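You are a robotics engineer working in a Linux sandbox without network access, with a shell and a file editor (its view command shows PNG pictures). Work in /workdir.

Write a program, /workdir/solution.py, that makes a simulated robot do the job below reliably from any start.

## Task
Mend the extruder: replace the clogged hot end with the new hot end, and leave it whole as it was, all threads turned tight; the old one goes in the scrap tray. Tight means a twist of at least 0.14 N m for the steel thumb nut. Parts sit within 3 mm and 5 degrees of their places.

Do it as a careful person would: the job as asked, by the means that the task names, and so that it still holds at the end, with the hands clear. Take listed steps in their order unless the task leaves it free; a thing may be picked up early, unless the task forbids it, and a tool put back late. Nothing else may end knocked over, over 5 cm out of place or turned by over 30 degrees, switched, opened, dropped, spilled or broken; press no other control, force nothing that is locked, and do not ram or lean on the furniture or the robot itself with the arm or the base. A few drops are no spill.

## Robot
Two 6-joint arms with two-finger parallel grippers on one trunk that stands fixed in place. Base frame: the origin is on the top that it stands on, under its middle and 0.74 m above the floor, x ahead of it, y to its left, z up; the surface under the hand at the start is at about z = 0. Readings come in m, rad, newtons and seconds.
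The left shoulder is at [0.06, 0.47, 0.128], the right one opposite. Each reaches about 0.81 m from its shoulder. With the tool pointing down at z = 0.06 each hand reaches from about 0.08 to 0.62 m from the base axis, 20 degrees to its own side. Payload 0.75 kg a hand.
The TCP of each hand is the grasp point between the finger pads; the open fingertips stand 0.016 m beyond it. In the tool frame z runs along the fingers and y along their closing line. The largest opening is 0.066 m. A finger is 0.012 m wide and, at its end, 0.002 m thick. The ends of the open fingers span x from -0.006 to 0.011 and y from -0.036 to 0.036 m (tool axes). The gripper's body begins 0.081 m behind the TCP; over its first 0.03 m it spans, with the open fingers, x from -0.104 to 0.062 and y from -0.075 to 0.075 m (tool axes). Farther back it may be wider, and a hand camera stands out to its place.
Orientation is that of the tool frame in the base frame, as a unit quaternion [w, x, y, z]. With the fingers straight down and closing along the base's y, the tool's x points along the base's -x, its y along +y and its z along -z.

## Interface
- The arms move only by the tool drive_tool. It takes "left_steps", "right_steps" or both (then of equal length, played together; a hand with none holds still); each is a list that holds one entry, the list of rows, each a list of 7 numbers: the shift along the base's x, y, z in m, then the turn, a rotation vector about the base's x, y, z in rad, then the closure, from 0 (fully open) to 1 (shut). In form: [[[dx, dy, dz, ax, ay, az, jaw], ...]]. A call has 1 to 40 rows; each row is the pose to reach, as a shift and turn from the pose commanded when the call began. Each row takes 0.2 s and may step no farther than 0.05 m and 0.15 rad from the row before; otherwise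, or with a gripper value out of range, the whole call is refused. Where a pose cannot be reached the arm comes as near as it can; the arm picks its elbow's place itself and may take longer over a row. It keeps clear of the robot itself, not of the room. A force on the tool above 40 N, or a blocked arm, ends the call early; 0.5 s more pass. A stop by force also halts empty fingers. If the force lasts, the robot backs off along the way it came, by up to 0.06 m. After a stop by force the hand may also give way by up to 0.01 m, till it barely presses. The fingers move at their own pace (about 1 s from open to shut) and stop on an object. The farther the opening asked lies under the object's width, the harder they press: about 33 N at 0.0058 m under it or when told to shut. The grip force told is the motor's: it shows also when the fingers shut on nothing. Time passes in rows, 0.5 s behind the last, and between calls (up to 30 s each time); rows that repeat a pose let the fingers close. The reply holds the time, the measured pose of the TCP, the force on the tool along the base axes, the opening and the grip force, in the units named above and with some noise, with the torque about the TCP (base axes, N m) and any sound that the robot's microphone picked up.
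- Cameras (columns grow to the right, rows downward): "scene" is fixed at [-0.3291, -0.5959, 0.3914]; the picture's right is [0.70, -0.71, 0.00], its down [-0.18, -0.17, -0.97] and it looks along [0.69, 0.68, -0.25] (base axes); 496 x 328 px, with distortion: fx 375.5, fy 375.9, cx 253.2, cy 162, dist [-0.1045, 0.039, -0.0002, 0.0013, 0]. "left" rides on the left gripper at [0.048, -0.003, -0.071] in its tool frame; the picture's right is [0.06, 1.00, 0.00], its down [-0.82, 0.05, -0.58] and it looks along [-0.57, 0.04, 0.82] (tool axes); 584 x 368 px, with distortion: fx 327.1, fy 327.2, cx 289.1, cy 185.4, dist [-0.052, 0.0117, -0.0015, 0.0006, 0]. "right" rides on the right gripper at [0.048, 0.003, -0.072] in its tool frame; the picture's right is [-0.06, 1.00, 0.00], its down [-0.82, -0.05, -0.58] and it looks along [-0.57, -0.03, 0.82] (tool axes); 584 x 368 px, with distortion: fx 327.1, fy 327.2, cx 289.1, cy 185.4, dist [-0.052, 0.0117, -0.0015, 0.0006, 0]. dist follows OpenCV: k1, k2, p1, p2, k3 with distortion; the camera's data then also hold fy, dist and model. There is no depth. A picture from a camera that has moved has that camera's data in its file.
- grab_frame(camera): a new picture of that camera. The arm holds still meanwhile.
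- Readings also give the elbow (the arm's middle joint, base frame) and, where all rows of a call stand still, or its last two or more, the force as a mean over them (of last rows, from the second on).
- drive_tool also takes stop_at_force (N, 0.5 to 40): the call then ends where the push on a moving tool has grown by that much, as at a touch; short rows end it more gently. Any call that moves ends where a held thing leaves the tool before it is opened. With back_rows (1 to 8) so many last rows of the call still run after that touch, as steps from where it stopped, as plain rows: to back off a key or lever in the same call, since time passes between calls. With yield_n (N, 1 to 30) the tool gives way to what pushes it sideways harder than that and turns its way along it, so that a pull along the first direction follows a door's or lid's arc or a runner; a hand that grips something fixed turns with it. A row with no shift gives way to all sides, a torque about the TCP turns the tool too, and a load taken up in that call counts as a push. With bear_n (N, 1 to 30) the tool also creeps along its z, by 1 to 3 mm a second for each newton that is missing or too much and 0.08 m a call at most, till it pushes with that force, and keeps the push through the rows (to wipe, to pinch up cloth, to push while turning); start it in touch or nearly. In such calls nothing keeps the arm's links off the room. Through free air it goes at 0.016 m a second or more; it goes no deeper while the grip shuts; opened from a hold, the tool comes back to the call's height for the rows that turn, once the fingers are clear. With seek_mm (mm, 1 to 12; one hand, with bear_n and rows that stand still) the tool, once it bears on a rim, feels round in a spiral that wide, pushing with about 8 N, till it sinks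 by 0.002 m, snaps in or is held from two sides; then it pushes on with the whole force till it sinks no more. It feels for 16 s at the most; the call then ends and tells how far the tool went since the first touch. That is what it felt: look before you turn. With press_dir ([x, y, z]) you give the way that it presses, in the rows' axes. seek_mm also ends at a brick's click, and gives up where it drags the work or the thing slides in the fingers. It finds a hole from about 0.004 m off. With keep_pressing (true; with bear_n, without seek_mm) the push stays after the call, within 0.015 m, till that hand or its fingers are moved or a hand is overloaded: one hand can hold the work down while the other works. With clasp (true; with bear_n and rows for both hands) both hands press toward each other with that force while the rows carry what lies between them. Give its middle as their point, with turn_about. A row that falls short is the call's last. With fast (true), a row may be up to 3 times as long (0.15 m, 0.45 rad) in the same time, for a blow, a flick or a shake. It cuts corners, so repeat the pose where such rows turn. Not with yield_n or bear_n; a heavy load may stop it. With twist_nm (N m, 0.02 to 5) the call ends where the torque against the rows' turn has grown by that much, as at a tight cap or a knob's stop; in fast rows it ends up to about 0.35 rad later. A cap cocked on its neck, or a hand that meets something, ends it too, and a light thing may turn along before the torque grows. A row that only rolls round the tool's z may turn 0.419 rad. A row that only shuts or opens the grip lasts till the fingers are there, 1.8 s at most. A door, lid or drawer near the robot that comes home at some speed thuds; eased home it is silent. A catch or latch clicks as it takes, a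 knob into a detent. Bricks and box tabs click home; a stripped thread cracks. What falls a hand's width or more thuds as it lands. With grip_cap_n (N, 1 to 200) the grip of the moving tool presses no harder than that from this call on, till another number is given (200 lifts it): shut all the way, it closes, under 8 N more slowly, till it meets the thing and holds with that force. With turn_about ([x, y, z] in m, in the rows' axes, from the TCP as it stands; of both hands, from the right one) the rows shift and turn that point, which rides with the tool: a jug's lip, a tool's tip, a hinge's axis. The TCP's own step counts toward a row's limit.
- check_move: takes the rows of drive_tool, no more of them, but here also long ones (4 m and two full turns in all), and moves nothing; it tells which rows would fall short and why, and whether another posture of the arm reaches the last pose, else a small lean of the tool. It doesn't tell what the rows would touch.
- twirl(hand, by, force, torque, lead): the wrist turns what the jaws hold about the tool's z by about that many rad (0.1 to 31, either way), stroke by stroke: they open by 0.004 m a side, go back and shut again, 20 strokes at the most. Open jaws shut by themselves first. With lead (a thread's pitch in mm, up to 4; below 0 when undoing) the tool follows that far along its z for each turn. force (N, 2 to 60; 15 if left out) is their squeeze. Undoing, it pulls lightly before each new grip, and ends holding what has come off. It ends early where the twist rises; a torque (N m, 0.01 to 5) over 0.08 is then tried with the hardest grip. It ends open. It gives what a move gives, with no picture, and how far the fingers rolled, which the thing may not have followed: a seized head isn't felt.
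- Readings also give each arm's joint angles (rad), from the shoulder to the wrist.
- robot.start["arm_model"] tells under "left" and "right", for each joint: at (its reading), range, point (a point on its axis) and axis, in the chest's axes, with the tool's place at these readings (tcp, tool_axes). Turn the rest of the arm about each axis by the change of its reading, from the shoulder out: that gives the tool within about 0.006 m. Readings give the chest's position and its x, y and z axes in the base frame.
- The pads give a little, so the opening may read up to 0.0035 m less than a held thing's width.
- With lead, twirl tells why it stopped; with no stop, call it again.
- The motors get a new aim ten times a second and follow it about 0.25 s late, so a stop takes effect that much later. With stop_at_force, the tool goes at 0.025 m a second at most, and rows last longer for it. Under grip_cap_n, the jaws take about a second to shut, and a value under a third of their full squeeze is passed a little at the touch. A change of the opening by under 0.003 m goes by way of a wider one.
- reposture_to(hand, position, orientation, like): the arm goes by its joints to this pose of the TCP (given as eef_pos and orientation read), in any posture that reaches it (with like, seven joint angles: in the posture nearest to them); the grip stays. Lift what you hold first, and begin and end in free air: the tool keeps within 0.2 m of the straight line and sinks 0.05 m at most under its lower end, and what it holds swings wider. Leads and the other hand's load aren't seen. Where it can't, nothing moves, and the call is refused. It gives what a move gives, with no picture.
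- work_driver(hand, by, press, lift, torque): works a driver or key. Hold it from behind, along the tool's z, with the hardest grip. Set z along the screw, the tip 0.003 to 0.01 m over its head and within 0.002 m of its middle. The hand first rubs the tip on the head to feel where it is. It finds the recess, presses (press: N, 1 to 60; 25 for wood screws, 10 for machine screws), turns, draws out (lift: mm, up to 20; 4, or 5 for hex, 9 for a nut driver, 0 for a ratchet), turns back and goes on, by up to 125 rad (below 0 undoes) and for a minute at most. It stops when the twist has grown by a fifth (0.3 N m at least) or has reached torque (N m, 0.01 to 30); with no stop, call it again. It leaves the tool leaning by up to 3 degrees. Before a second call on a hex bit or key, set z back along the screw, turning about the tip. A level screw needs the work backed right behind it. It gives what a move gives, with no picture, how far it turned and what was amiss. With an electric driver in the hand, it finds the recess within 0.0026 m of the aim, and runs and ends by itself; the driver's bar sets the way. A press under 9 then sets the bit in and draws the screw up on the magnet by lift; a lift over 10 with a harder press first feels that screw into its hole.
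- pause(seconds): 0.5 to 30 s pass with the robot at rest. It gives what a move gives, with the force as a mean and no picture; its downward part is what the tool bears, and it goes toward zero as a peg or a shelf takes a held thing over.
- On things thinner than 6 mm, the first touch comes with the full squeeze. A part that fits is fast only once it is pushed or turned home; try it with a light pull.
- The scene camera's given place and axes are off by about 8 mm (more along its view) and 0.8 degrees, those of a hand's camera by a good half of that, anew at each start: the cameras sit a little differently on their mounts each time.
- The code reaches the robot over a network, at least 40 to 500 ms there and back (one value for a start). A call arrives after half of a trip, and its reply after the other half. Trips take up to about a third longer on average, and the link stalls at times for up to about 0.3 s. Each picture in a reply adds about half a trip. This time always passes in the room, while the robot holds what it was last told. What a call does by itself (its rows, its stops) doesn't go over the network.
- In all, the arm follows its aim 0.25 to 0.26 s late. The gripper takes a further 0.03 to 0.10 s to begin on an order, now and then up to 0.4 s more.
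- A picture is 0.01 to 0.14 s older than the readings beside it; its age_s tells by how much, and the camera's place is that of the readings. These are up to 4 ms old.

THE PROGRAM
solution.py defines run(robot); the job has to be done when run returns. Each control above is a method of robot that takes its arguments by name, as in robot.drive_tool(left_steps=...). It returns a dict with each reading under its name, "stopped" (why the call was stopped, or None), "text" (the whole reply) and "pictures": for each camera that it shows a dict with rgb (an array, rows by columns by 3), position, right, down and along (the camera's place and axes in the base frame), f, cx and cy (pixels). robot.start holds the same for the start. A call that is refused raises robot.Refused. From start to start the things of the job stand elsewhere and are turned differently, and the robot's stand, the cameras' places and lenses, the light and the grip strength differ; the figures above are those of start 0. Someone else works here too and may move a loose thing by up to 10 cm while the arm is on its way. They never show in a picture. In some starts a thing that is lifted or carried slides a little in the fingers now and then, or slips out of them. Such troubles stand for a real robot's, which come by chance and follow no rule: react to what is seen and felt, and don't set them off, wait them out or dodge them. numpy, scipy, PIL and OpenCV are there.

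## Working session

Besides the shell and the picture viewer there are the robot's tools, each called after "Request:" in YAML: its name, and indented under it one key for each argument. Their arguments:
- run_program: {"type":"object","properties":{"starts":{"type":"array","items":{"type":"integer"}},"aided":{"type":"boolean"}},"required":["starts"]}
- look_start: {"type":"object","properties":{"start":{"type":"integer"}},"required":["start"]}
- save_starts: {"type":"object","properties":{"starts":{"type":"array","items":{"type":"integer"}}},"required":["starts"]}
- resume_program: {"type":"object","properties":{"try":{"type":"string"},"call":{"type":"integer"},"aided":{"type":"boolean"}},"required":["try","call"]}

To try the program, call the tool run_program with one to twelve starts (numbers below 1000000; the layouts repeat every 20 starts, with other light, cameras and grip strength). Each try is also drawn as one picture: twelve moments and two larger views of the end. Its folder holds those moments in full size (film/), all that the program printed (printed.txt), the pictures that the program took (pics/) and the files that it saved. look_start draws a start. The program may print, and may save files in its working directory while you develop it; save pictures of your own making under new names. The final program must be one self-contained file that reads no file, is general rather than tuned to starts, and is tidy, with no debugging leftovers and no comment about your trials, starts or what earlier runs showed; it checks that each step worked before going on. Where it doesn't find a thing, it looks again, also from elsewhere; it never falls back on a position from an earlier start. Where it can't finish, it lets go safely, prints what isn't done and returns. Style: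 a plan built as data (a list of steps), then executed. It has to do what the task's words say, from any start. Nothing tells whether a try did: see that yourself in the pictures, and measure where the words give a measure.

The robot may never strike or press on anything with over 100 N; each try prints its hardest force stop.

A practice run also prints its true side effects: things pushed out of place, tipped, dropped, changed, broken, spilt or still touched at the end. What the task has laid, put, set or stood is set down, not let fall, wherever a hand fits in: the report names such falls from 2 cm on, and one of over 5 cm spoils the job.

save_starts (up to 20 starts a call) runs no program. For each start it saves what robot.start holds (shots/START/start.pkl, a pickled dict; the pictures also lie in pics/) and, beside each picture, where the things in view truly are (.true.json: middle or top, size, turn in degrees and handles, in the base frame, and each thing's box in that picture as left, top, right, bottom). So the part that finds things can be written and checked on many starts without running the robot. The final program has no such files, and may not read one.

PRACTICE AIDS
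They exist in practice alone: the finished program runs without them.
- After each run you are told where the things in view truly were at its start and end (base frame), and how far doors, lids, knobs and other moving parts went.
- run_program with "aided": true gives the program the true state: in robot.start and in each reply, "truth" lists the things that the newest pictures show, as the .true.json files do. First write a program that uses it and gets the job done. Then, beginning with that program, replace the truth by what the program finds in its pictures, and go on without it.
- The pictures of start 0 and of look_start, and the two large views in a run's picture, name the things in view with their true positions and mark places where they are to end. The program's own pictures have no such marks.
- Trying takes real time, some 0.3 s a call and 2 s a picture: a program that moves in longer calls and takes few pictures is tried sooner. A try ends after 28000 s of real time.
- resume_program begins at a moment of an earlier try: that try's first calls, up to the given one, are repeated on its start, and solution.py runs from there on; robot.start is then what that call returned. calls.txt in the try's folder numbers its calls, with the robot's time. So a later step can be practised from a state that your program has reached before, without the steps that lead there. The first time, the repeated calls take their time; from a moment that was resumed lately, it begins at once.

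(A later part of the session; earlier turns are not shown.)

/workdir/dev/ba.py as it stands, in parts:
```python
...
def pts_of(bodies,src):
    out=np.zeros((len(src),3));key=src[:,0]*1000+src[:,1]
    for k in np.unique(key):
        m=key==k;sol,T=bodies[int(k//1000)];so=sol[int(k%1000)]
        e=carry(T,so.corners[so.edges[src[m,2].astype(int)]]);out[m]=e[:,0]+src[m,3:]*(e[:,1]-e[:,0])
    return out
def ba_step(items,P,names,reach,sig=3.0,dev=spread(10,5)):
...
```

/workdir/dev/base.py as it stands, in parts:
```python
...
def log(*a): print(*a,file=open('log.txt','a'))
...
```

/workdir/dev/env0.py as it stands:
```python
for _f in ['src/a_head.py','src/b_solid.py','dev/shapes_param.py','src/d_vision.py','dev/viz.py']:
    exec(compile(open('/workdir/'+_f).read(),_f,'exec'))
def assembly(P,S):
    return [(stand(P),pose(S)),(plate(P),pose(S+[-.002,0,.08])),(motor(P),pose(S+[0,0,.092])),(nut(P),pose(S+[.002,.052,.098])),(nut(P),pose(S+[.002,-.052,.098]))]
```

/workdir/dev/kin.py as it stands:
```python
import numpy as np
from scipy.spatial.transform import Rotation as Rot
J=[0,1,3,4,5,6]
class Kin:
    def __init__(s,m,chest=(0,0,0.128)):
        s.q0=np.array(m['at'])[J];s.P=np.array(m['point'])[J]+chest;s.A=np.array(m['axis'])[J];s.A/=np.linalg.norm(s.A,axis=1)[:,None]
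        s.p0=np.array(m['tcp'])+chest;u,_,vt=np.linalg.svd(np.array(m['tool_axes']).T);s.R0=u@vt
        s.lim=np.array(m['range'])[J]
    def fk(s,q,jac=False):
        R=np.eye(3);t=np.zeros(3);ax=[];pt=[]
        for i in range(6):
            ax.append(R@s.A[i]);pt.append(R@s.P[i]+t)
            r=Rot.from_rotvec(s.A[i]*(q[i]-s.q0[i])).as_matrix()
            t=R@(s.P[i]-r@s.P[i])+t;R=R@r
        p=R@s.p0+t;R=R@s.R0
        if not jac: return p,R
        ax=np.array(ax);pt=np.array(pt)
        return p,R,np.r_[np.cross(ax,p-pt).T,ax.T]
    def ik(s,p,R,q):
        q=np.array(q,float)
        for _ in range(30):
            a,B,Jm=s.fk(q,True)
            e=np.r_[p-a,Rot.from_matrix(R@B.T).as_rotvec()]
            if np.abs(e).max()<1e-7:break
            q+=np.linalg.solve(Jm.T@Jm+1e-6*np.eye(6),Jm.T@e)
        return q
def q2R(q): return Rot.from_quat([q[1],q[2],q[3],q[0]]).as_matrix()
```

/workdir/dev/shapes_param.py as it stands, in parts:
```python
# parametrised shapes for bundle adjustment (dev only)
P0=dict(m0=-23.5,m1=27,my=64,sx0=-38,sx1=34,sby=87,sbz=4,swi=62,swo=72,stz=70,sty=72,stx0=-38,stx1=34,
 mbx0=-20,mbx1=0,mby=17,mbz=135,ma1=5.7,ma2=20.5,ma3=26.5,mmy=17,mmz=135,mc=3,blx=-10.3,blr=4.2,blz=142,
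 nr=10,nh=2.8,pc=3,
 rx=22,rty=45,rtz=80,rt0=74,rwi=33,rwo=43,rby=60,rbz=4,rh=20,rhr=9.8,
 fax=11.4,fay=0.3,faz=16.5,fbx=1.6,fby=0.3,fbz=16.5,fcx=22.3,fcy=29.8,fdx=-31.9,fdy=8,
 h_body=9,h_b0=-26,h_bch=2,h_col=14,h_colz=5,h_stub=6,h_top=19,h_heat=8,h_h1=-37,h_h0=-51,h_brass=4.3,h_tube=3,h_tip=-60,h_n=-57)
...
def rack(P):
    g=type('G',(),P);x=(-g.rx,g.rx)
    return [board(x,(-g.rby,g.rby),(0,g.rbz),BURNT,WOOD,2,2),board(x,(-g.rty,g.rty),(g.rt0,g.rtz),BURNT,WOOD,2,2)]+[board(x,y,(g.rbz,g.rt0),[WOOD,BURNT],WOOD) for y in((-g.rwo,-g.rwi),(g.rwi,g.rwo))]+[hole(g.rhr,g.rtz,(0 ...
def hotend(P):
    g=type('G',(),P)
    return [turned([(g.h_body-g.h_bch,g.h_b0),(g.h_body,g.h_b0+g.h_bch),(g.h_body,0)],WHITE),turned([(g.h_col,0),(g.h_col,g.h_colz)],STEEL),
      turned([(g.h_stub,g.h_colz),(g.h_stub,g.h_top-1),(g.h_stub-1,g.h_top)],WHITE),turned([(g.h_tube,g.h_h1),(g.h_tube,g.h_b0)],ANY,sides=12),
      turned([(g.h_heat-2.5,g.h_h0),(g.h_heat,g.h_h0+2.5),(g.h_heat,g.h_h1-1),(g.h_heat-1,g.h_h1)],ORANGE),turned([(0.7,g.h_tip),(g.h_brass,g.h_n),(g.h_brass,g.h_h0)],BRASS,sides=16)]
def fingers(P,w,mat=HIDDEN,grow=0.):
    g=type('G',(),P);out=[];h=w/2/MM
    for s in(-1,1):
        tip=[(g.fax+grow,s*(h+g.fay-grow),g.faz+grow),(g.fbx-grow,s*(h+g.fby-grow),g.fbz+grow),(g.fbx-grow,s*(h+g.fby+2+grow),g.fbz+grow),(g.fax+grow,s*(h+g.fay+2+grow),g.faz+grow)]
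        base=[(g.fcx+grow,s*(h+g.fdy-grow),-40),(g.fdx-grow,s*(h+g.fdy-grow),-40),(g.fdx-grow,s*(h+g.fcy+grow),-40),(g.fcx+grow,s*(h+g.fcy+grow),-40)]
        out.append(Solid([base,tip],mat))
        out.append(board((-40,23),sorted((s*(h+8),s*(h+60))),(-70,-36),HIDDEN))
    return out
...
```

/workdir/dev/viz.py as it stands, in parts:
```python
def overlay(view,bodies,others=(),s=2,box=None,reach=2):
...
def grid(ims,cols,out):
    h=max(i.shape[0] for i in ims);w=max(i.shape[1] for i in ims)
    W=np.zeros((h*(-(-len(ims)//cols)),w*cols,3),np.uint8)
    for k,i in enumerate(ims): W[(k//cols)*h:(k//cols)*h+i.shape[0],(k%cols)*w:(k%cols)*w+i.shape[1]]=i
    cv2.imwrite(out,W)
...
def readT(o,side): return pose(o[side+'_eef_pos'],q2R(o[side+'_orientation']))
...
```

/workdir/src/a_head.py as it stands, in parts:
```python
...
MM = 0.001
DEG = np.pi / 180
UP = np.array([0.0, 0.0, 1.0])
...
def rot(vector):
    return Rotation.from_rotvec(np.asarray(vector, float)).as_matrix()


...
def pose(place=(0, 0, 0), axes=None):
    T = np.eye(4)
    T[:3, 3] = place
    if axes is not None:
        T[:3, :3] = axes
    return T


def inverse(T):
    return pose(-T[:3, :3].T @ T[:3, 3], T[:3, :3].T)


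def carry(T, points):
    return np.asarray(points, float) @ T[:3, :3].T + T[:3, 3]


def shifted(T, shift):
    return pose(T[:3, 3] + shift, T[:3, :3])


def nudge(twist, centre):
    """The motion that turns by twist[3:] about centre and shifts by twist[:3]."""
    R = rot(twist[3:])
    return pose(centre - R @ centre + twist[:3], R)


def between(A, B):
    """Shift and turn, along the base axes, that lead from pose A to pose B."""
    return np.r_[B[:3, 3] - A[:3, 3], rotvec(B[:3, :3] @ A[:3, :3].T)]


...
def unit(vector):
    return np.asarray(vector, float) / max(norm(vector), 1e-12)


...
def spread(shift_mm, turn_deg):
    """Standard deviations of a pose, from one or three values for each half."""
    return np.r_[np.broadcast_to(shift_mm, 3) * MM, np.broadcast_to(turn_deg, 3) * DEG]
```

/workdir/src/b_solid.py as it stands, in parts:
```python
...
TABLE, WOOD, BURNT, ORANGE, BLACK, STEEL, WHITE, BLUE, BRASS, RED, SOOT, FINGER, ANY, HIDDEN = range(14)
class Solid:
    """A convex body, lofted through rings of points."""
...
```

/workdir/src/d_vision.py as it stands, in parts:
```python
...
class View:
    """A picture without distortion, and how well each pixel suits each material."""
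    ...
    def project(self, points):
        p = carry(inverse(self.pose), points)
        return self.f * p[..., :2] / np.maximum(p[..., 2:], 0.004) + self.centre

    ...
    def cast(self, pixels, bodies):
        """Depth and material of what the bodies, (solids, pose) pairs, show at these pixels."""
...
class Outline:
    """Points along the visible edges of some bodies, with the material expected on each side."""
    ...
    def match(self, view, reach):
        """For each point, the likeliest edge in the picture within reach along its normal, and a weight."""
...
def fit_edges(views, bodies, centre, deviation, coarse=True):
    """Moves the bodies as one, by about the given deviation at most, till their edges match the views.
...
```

```bash
cd /workdir
cat > dev/t4.py <<'E'
exec(open('dev/env0.py').read());exec(open('dev/ba.py').read())
import sys; sys.path.insert(0,'dev')
from kin import Kin,J
from scipy.optimize import least_squares
P,items=pickle.load(open('dev/ba1.pkl','rb'));groups=[];cal={}
for st in (2,11,6):
  am,T,L=pickle.load(open(f'runs/006_start{st}/log.pkl','rb'))
  for side in('right','left'):
    k=Kin(am[side]);its=[i for i in items if i['st']==st and i['side']==side and i['share']>.55 and i['i']%28 not in (20,21)]
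    Q=[]
    for it in its:
        Tr=readT(it['o'],side);Q.append(k.ik(Tr[:3,3],Tr[:3,:3],np.array(it['o'][side+'_joint angles'])[J]))
    M0=its[0]['mount']
    def res(x):
        return np.array([between(pose(*k.fk(q+x[:6]))@pose(x[6:9],rot(x[9:12]))@it['mount']@inverse(M0),it['pose']@inverse(M0))/spread(1,1) for it,q in zip(its,Q)])
    s=least_squares(lambda x:np.r_[(res(x)*[3,3,3,10,10,10]).ravel(),x[:6]/.05,x[6:]/spread(3,.4)],np.zeros(12),loss='soft_l1',x_scale=.01)
    M=pose(s.x[6:9],rot(s.x[9:12]))@np.mean([i['mount'] for i in its],0);print(st,side,s.x[6:]/spread(1,1),res(s.x).std(0))
    vs=[]
    for i in range(5):
        sd,o,p=L[i+(28 if side=='left' else 0)];v=View(p);v.pose=M.copy();vs.append((v,o[side+'_gripper_width']))
    groups.append(dict(vs=vs[:4],M=M,x=np.zeros(6)))
names='fax fay faz fbx fby fbz fcx fcy fdx fdy'.split();P={**P0,**P}
dev=spread([.3,.3,1.5],.12);c=np.zeros(3)
for reach in (14,10,8,5,3,2,2):
    H=np.eye(len(names))/5**2;g=np.zeros(len(names));back=[];E=[]
    for G in groups:
        As,Bs,es,Ws=[],[],[],[]
        for v,w in G['vs']:
            v.pose=inverse(nudge(G['x'],c))@G['M']
            bs=[[(fingers({**P,n:P[n]+.05} if n else P,w,FINGER),np.eye(4))] for n in [None]+names]
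            o=Outline(v,bs[0]);found,wt=o.match(v,reach);loc=carry(inverse(v.pose),o.points);n=o.normals
            pull=np.c_[n,-(n*loc[:,:2]).sum(1)/loc[:,2]]*v.f/loc[:,2:]@v.pose[:3,:3].T
            As.append(np.c_[pull,np.cross(o.points-c,pull)]);Bs.append(np.array([((pts_of(b,o.source)-o.points)*pull).sum(1)/.05 for b in bs[1:]]).T)
            e=((found-v.project(o.points))*n).sum(1);es.append(e);Ws.append(wt/(1+(e/max(reach/3,.5))**2)**2/4);E+=list(e[wt>.2])
        A,B,e,W=np.vstack(As),np.vstack(Bs),np.hstack(es),np.hstack(Ws)
        iA=np.linalg.inv((A.T*W)@A+np.diag(dev**-2.));AB=(A.T*W)@B;Ae=(A.T*W)@e-G['x']/dev**2
        H+=(B.T*W)@B-AB.T@iA@AB;g+=(B.T*W)@e-AB.T@iA@Ae;back.append((G,iA,AB,Ae))
    d=np.linalg.solve(H,g)
    for G,iA,AB,Ae in back:G['x']+=iA@(Ae-AB@d)
    for n,x in zip(names,d):P[n]=round(float(P[n]+x),2)
    print(reach,np.median(np.abs(E)).round(2),[P[n] for n in names])
print(np.sqrt(np.diag(np.linalg.inv(H))))
for G in groups:print(G['x']/spread(1,1))
pickle.dump(P,open('dev/P2.pkl','wb'))
grid([overlay(v,[(fingers(P,w,FINGER),np.eye(4))],s=1) for G in groups[2:4] for v,w in G['vs'][::3]],2,'pics/m.png')
E
time OMP_NUM_THREADS=1 python3 dev/t4.py
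```

```text
2 right [-5.56  0.33  3.27 -0.13  0.45  0.  ] [0.33 0.37 0.44 0.09 0.07 0.03]
2 left [-1.48  0.59  3.11  0.12  0.01 -0.03] [0.24 0.25 0.27 0.06 0.08 0.04]
11 right [-4.17  1.92 -1.41 -0.06  0.13 -0.05] [0.21 0.18 0.34 0.03 0.03 0.04]
11 left [ 4.09 -2.78 -0.89 -0.18 -0.21 -0.  ] [0.15 0.29 0.23 0.07 0.05 0.04]
6 right [ 6.6   2.17  1.99 -0.1  -0.1  -0.01] [0.12 0.15 0.18 0.05 0.06 0.03]
6 left [-0.83  1.18  2.7   0.22 -0.36 -0.02] [0.31 0.4  0.25 0.04 0.05 0.03]
14 5.29 [10.05, 0.64, 17.57, -0.85, -0.14, 15.75, 20.73, 34.79, -22.06, 5.7]
10 0.82 [9.81, 0.15, 16.19, -1.12, -0.23, 15.23, 20.08, 39.44, -21.87, 5.69]
8 0.47 [9.09, 0.09, 16.09, -1.37, -0.13, 15.47, 19.75, 42.33, -21.45, 5.54]
5 0.35 [8.71, -0.01, 16.03, -1.44, -0.1, 15.69, 19.76, 44.36, -21.44, 5.53]
3 0.25 [8.51, -0.04, 15.93, -1.45, -0.09, 15.67, 20.07, 44.62, -21.46, 5.54]
2 0.21 [8.4, -0.05, 15.76, -1.45, -0.09, 15.57, 20.51, 43.84, -21.42, 5.53]
2 0.2 [8.35, -0.06, 15.64, -1.46, -0.09, 15.52, 20.76, 43.37, -21.41, 5.53]
[0.25 0.12 0.69 0.18 0.05 0.57 0.77 2.96 0.26 0.07]
[-0.16  0.31  1.45 -0.06  0.03  0.  ]
[ 0.2   0.87  1.71  0.13 -0.03 -0.12]
[-0.32  0.24 -1.1  -0.03  0.01 -0.1 ]
[-0.13  1.01 -0.49  0.04  0.   -0.03]
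[-0.14  0.43 -0.24 -0.16 -0.01  0.08]
[ 0.55  1.5  -1.3   0.02 -0.   -0.07]
real	0m20.298s
user	0m19.259s
sys	0m0.988s
```

View /workdir/pics/m.png

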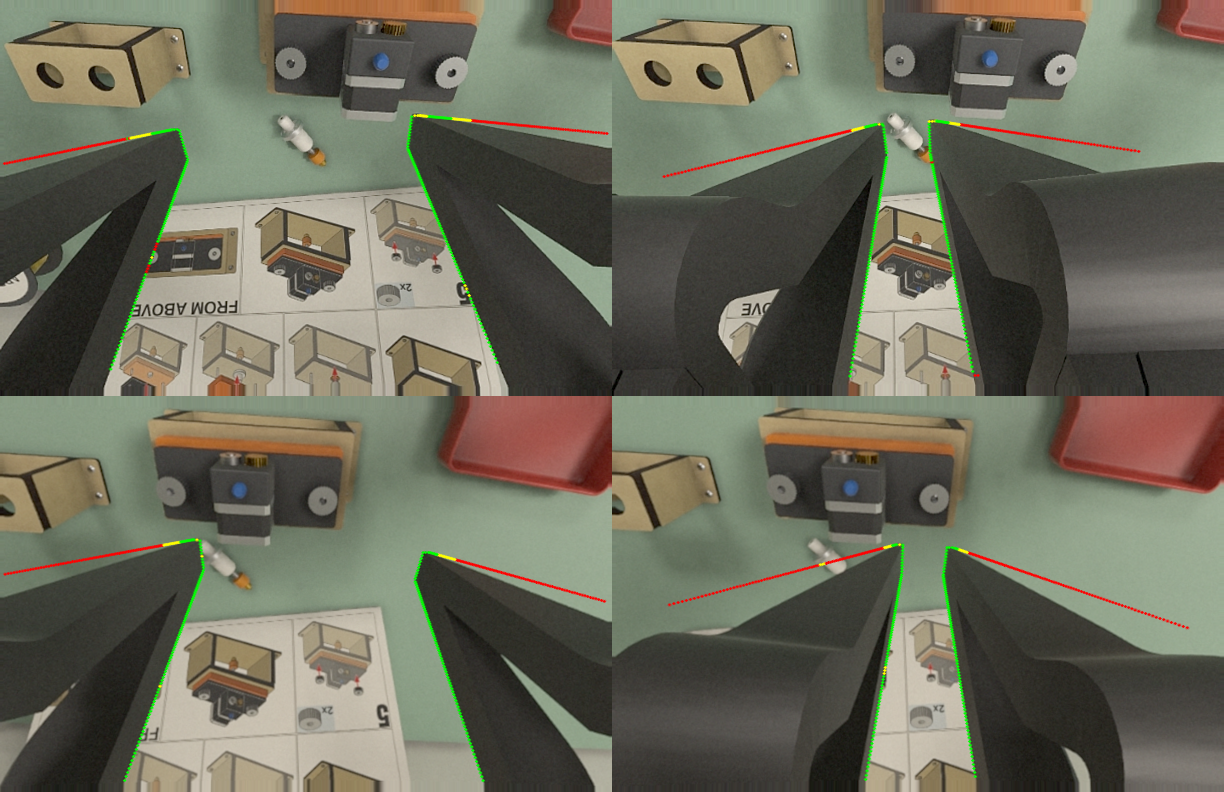

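```bash
cd /workdir; python3 - <<'E'
s=open('dev/shapes_param.py').read()
s=s.replace("        out.append(Solid([base,tip],mat))","        out.append(Solid(np.array([base,tip])+[s*g.fsx,g.fy0,s*g.fsz],mat))").replace("P0=dict(","P0=dict(fsx=0,fy0=0,fsz=0,ft=2,").replace("g.fby+2+","g.fby+g.ft+").replace("g.fay+2+","g.fay+g.ft+")
open('dev/shapes_param.py','w').write(s)
s=open('dev/t4.py').read()
s=s.replace("fdx fdy'.split();P={**P0,**P}","fdx fdy fsx fy0 fsz ft'.split();P={**P0,**P,**dict(fax=8.5,fay=0,faz=15.7,fbx=-1.45,fby=-.1,fbz=15.6,fcx=15,fcy=30,fdx=-21.4,fdy=5.5)}").replace("(14,10,8,5,3,2,2)","(20,14,10,8,5,3,2,2,2,2)")
open('dev/t4.py','w').write(s)
E
time OMP_NUM_THREADS=1 python3 dev/t4.py | tail -11
```

```text
2 0.14 [8.4, -0.05, 15.47, -1.49, -0.09, 15.32, 19.52, 26.3, -21.37, 5.51, 0.07, 0.72, -0.16, 1.64]
2 0.14 [8.4, -0.05, 15.48, -1.49, -0.09, 15.31, 19.53, 26.29, -21.36, 5.51, 0.07, 0.72, -0.16, 1.64]
2 0.14 [8.4, -0.05, 15.48, -1.49, -0.09, 15.31, 19.53, 26.28, -21.36, 5.51, 0.07, 0.72, -0.16, 1.64]
2 0.14 [8.4, -0.05, 15.48, -1.5, -0.09, 15.31, 19.53, 26.29, -21.36, 5.51, 0.07, 0.72, -0.16, 1.64]
[0.18 0.09 0.67 0.17 0.04 0.63 0.21 0.39 0.28 0.08 0.05 0.12 0.09 0.2 ]
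[-0.3  -0.4   0.44 -0.07 -0.    0.06]
[ 0.22  0.14  2.    0.14 -0.05 -0.07]
[-0.19 -0.54 -0.65 -0.03  0.03 -0.29]
[-0.11  0.3  -0.2   0.04  0.    0.11]
[-0.17 -0.26 -0.38 -0.13 -0.01  0.18]
[ 0.53  0.77 -1.27  0.02  0.03  0.04]
real	0m25.325s
user	0m24.636s
sys	0m0.812s
```

```bash
cd /workdir; cat > dev/t5.py <<'E'
exec(open('dev/env0.py').read());exec(open('dev/ba.py').read())
_,items=pickle.load(open('dev/ba1.pkl','rb'));P=pickle.load(open('dev/P2.pkl','rb'))
P.update(m0=-24,m1=26,my=64,sx0=-38,sx1=34,stx0=-38,stx1=34,sby=88,sbz=4,swi=62,swo=72,stz=70,sty=72,mbx1=0,mbz=134,ma1=6,ma2=21,ma3=27,mmy=17.5,mmz=133.7,blx=-10,blr=3.9,blz=141.5)
def lying(c,h):
    a=np.array([np.cos(h)*np.sin(83*DEG),np.sin(h)*np.sin(83*DEG),np.cos(83*DEG)]);y=unit(np.cross(UP,a))
    return pose(np.array(c)+a*.0205,np.c_[np.cross(y,a),y,a])
R,H,A=[],[],[]
for st in (2,11,6):
    am,T,L=pickle.load(open(f'runs/006_start{st}/log.pkl','rb'));hh=T['new hot end'];rk=None;rs=[]
    for it in items:
        if it['st']!=st or it['share']<.55 or it['i']%28>22: continue
        side,o,p=L[it['i']];v=View(p);v.pose=it['pose'].copy();S=it['S'];v.suits=v.suits.astype(np.float16);v.tint=v.tint.astype(np.float16)
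        F=[(fingers(P,o[side+'_gripper_width'],grow=6),v.pose@inverse(it['mount']))];B=assembly(P,S)
        Th=lying(hh['centre'],(hh['yaw']-90)*DEG)
        A.append((v,B,F,st))
        if len(Outline(v,[(hotend(P),Th)],F+B).points)>60:
            H.append(dict(view=v,key=('h',st),build=lambda P,st=st,Th=Th:[(hotend(P),shifted(Th,np.array([P[f'hx{st}'],P[f'hy{st}'],P['hz']])*MM))],others=lambda F=F,B=B:F+B,centre=Th[:3,3]))
        c=S+[0.025,-.22,0]
        if len(Outline(v,[(rack(P),pose(c))],F+B).points)>150:
            f=fit_edges([(v,F+B)],[(rack(P),pose(c))],c,spread([25,25,.5],[.1,.1,.5]));rs.append(((f.motion@pose(c))[:3,3]-S)/MM);print(st,it['i'],rs[-1],round(f.share,2))
            R.append(dict(view=v,key=('r',st),build=lambda P,st=st,S=S:[(rack(P),pose(S+np.array([P[f'rx{st}'],P[f'ry{st}'],0])*MM))],others=lambda F=F,B=B:F+B,centre=c))
    m=np.median(rs,0);P[f'rx{st}'],P[f'ry{st}']=m[:2];P[f'hx{st}']=P[f'hy{st}']=P['hz']=0
names='rx rty rtz rt0 rwi rwo rby rbz rh rhr'.split()+[f'r{a}{st}' for st in(2,11,6) for a in 'xy']
for r in(8,6,4,3,2,2):sd=ba_step(R,P,names,r,dev=spread(.3,.05))
print({n:(P[n],round(float(s),2)) for n,s in zip(names,sd)})
names=[n for n in P if n.startswith('h_')]+[f'h{a}{st}' for st in(2,11,6) for a in 'xy']
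for r in(4,3,2,2):sd=ba_step(H,P,names,r,sig=1,dev=spread(.3,.05))
print({n:(P[n],round(float(s),2)) for n,s in zip(names,sd)})
pickle.dump(P,open('dev/P3.pkl','wb'))
px={}
for v,B,F,st in A[::2]:
    Bs=B+[it['build'](P)[0] for it in R+H if it['view'] is v]
    g=np.stack(np.meshgrid(np.arange(0,612,2),np.arange(0,396,2)),-1);_,m=v.cast(g.reshape(-1,2),Bs+F);m=m.reshape(g.shape[:2])
    for k in range(12):
        e=cv2.erode(((m==k)&v.valid[::2,::2]).astype(np.uint8),np.ones((3,3)))>0
        px.setdefault(k,[]).append(v.tint[::2,::2][e].astype(float))
for k,l in px.items():
    a=np.vstack(l)
    if len(a):print(k,len(a),np.percentile(a,[3,15,50,85,97],axis=0).T.round(2).tolist())
E
time OMP_NUM_THREADS=1 python3 dev/t5.py | cut -c1-900 | awk 'NR%3==0 || /[{:]|\[\[/'
```

```text
2 21 [  30.41 -222.17    0.02] 0.4
11 0 [  29.79 -219.77    0.09] 0.68
11 9 [  30.08 -219.74   -0.01] 0.64
11 13 [  29.98 -220.29    0.12] 0.82
11 21 [  30.29 -218.52    0.02] 0.55
11 46 [  30.07 -219.73    0.12] 0.59
6 7 [  29.73 -219.66    0.06] 0.48
6 11 [  30.08 -220.11    0.09] 0.68
6 16 [  30.5  -218.87   -0.01] 0.51
6 21 [  30.65 -218.54   -0.02] 0.5
6 38 [  30.2  -219.54    0.03] 0.59
6 47 [  30.32 -219.5     0.01] 0.57
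reach 4 med 0.147 share 0.786
reach 2 med 0.14 share 0.79
{'rx': (22.14, 0.02), 'rty': (45.24, 0.06), 'rtz': (79.58, 0.09), 'rt0': (69.99, 0.1), 'rwi': (35.41, 0.06), 'rwo': (45.02, 0.06), 'rby': (61.25, 0.1), 'rbz': (4.3, 0.13), 'rh': (20.14, 0.06), 'rhr': (9.63, 0.03), 'rx2': (30.45, 0.17), 'ry2': (-220.73, 0.22), 'rx11': (30.02, 0.1), 'ry11': (-220.5, 0.15), 'rx6': (30.27, 0.09), 'ry6': (-220.67, 0.14)}
reach 3 med 0.385 share 0.41
{'h_body': (8.95, 0.08), 'h_b0': (-26.25, 0.29), 'h_bch': (2.65, 0.41), 'h_col': (13.88, 0.2), 'h_colz': (5.16, 0.19), 'h_stub': (6.01, 0.11), 'h_top': (18.8, 0.24), 'h_heat': (7.67, 0.13), 'h_h1': (-36.61, 0.35), 'h_h0': (-50.28, 0.23), 'h_brass': (3.71, 0.21), 'h_tube': (1.8, 0.4), 'h_tip': (-59.37, 0.56), 'h_n': (-56.21, 0.5), 'hx2': (0.41, 0.37), 'hy2': (0.02, 0.2), 'hx11': (-0.2, 0.17), 'hy11': (-0.57, 0.15), 'hx6': (-0.03, 0.18), 'hy6': (-0.32, 0.15)}
1 73955 [[-0.8, -0.47, -0.11, 0.07, 0.17], [0.29, 0.3, 0.32, 0.35, 0.36], [-0.27, -0.22, -0.19, -0.17, -0.16]]
2 7582 [[-1.83, -1.71, -1.53, -1.31, -1.11], [0.22, 0.29, 0.35, 0.4, 0.44], [-0.13, -0.02, 0.04, 0.08, 0.11]]
3 24942 [[-0.84, -0.64, -0.41, -0.29, -0.14], [0.71, 0.77, 0.81, 0.85, 0.87], [-0.98, -0.9, -0.6, -0.5, -0.38]]
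4 139535 [[-1.51, -1.28, -1.0, -0.78, -0.62], [0.14, 0.16, 0.18, 0.2, 0.25], [0.07, 0.11, 0.14, 0.16, 0.18]]
5 18476 [[-0.38, -0.19, -0.04, 0.13, 0.34], [0.13, 0.16, 0.17, 0.18, 0.2], [0.01, 0.08, 0.1, 0.12, 0.14]]
6 2019 [[-0.72, -0.31, 0.36, 0.54, 0.58], [0.03, 0.17, 0.19, 0.22, 0.65], [-0.97, -0.11, 0.1, 0.11, 0.11]]
7 2143 [[-1.02, -0.77, -0.54, -0.36, -0.22], [-0.44, -0.4, -0.34, -0.26, -0.18], [0.63, 0.68, 0.72, 0.75, 0.77]]
8 7 [[-0.52, -0.39, -0.13, -0.05, -0.02], [0.19, 0.19, 0.29, 0.43, 0.44], [-0.97, -0.88, -0.61, 0.07, 0.08]]
real	1m4.986s
user	0m58.994s
sys	0m2.148s
```

```bash
cd /workdir && ls -la . src dev runs && cat src/a_head.py src/b_solid.py
```

```text
.:
total 44
drwxr-xr-x  8 agent agent 4096 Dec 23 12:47 .
drwxr-xr-x 22 root  root  4096 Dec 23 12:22 ..
drwxr-xr-x  2 agent agent 4096 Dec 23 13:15 dev
-rw-r--r--  1 agent agent  837 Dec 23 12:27 lay.py
drwxr-xr-x  2 agent agent 4096 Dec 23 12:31 pics
drwxr-xr-x 10 agent agent 4096 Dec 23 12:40 runs
drwxr-xr-x 22 agent agent 4096 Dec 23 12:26 shots
-rw-r--r--  1 agent agent 3122 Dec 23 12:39 solution.py
drwxr-xr-x  2 agent agent 4096 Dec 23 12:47 src
drwxr-xr-x  3 agent agent 4096 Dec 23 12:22 start0

dev:
total 568
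drwxr-xr-x 2 agent agent   4096 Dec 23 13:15 .
drwxr-xr-x 8 agent agent   4096 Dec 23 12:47 ..
-rw-r--r-- 1 agent agent    895 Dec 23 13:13 P2.pkl
-rw-r--r-- 1 agent agent   1104 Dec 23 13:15 P3.pkl
-rw-r--r-- 1 agent agent   1794 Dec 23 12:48 ba.py
-rw-r--r-- 1 agent agent 509899 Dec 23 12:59 ba1.pkl
-rw-r--r-- 1 agent agent   2040 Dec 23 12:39 base.py
-rw-r--r-- 1 agent agent   1567 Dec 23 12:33 cam.py
-rw-r--r-- 1 agent agent    339 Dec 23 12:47 env0.py
-rw-r--r-- 1 agent agent   1178 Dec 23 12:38 kin.py
-rw-r--r-- 1 agent agent    703 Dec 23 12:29 mont.py
-rw-r--r-- 1 agent agent   3602 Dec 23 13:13 shapes_param.py
-rw-r--r-- 1 agent agent    643 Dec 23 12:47 t1.py
-rw-r--r-- 1 agent agent   1549 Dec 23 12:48 t2.py
-rw-r--r-- 1 agent agent   1136 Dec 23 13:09 t3.py
-rw-r--r-- 1 agent agent   2985 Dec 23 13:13 t4.py
-rw-r--r-- 1 agent agent   2843 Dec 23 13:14 t5.py
-rw-r--r-- 1 agent agent   1147 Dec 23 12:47 viz.py

runs:
total 40
drwxr-xr-x 10 agent agent 4096 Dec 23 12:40 .
drwxr-xr-x  8 agent agent 4096 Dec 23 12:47 ..
drwxr-xr-x  3 agent agent 4096 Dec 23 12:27 002_start1
drwxr-xr-x  4 agent agent 4096 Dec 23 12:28 003_start0
drwxr-xr-x  4 agent agent 4096 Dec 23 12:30 004_start0
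drwxr-xr-x  4 agent agent 4096 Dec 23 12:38 005_start0
drwxr-xr-x  4 agent agent 4096 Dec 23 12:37 005_start24
drwxr-xr-x  4 agent agent 4096 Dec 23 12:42 006_start11
drwxr-xr-x  4 agent agent 4096 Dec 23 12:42 006_start2
drwxr-xr-x  4 agent agent 4096 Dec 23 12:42 006_start6

src:
total 28
drwxr-xr-x 2 agent agent  4096 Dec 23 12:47 .
drwxr-xr-x 8 agent agent  4096 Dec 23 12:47 ..
-rw-r--r-- 1 agent agent  2031 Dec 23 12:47 a_head.py
-rw-r--r-- 1 agent agent  3269 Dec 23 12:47 b_solid.py
-rw-r--r-- 1 agent agent 12083 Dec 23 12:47 d_vision.py
"""Replaces the clogged hot end of the extruder and puts the extruder together again.

The job is a list of steps (PLAN, at the end of this file).  Every part is found by fitting
a model of its edges to the pictures of the hand cameras.  The same fits tell how the hands
truly stand, which the joint readings give only roughly.
"""
import cv2
import numpy as np
from scipy.spatial.transform import Rotation

MM = 0.001
DEG = np.pi / 180
UP = np.array([0.0, 0.0, 1.0])


# ---------------------------------------------------------------- poses (4 x 4 matrices)

def rot(vector):
    return Rotation.from_rotvec(np.asarray(vector, float)).as_matrix()


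def rotvec(matrix):
    return Rotation.from_matrix(matrix).as_rotvec()


def pose(place=(0, 0, 0), axes=None):
    T = np.eye(4)
    T[:3, 3] = place
    if axes is not None:
        T[:3, :3] = axes
    return T


def inverse(T):
    return pose(-T[:3, :3].T @ T[:3, 3], T[:3, :3].T)


def carry(T, points):
    return np.asarray(points, float) @ T[:3, :3].T + T[:3, 3]


def shifted(T, shift):
    return pose(T[:3, 3] + shift, T[:3, :3])


def nudge(twist, centre):
    """The motion that turns by twist[3:] about centre and shifts by twist[:3]."""
    R = rot(twist[3:])
    return pose(centre - R @ centre + twist[:3], R)


def between(A, B):
    """Shift and turn, along the base axes, that lead from pose A to pose B."""
    return np.r_[B[:3, 3] - A[:3, 3], rotvec(B[:3, :3] @ A[:3, :3].T)]


def moved(T, twist):
    return pose(T[:3, 3] + twist[:3], rot(twist[3:]) @ T[:3, :3])


def norm(vector):
    return float(np.linalg.norm(vector))


def unit(vector):
    return np.asarray(vector, float) / max(norm(vector), 1e-12)


def heading(vector):
    return float(np.arctan2(vector[1], vector[0]))


def wrap(angle):
    return (angle + np.pi) % (2 * np.pi) - np.pi


def spread(shift_mm, turn_deg):
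    """Standard deviations of a pose, from one or three values for each half."""
    return np.r_[np.broadcast_to(shift_mm, 3) * MM, np.broadcast_to(turn_deg, 3) * DEG]


# ---------------------------------------------------------------- shapes (given in mm)

TABLE, WOOD, BURNT, ORANGE, BLACK, STEEL, WHITE, BLUE, BRASS, RED, SOOT, FINGER, ANY, HIDDEN = range(14)


class Solid:
    """A convex body, lofted through rings of points."""

    def __init__(self, rings, side, ends=None):
        rings = np.asarray(rings, float) * MM
        k, n, _ = rings.shape
        self.corners = rings.reshape(-1, 3)
        index = np.arange(k * n).reshape(k, n)
        after = np.roll(index, -1, 1)
        quads = np.stack([index[:-1], after[:-1], after[1:], index[1:]], -1).reshape(-1, 4)
        q = self.corners[quads]
        caps = [np.cross(r - r.mean(0), np.roll(r, -1, 0) - r.mean(0)).sum(0) for r in rings[[0, -1]]]
        normals = np.vstack([np.cross(q[:, 2] - q[:, 0], q[:, 3] - q[:, 1]), caps])
        centres = np.vstack([q.mean(1), rings[[0, -1]].mean(1)])
        normals *= np.sign(((centres - self.corners.mean(0)) * normals).sum(1))[:, None]
        self.normals = normals / np.linalg.norm(normals, axis=1)[:, None]
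        self.offsets = (self.normals * centres).sum(1)
        ends = side if ends is None else ends
        self.material = np.r_[np.resize(side, (k - 1) * n), ends, ends]
        face = index[:-1]
        stack = np.vstack([np.full(n, (k - 1) * n), face, np.full(n, (k - 1) * n + 1)])
        self.edges = np.c_[np.r_[index.ravel(), face.ravel()], np.r_[after.ravel(), index[1:].ravel()]]
        self.edge_faces = np.c_[np.r_[stack[:-1].ravel(), face.ravel()],
                                np.r_[stack[1:].ravel(), np.roll(face, 1, 1).ravel()]]

    def entry(self, eye, rays):
        """For each ray, how far along it the body begins (inf if it misses) and the material there."""
        gap = self.offsets - self.normals @ eye
        rate = rays @ self.normals.T
        with np.errstate(divide="ignore", invalid="ignore"):
            t = gap / rate
        enter = np.where(rate < 0, t, -np.inf)
        near = enter.max(1)
        far = np.where(rate >= 0, t, np.inf).min(1)
        return np.where((near < far) & (far > 0), near, np.inf), self.material[enter.argmax(1)]


def board(x, y, z, side, ends=None, corner=0.0, steps=4):
    """A box over three ranges; its upright edges may be rounded."""
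    points = []
    for i, (sx, sy) in enumerate([(1, 1), (0, 1), (0, 0), (1, 0)]):
        centre = np.array([x[sx] - (2 * sx - 1) * corner, y[sy] - (2 * sy - 1) * corner])
        for a in np.linspace(i, i + 1, steps if corner else 1) * np.pi / 2:
            points.append(centre + corner * np.array([np.cos(a), np.sin(a)]))
    return Solid([[[*p, h] for p in points] for h in z], side, ends)


def turned(profile, side, ends=None, at=(0, 0), sides=24):
    """A turned body about an upright axis, from (radius, height) pairs."""
    a = np.arange(sides) * 2 * np.pi / sides
    grow = 1 + (np.pi / sides) ** 2 / 3
    return Solid([np.c_[at[0] + grow * r * np.cos(a), at[1] + grow * r * np.sin(a), np.full(sides, h)]
                  for r, h in profile], side, ends)


def hole(radius, height, at=(0, 0), material=ANY):
    """The mouth of a hole, as a patch on the face that it pierces."""
    return turned([(radius, height - 0.02), (radius, height + 0.02)], material, at=at, sides=20)
```

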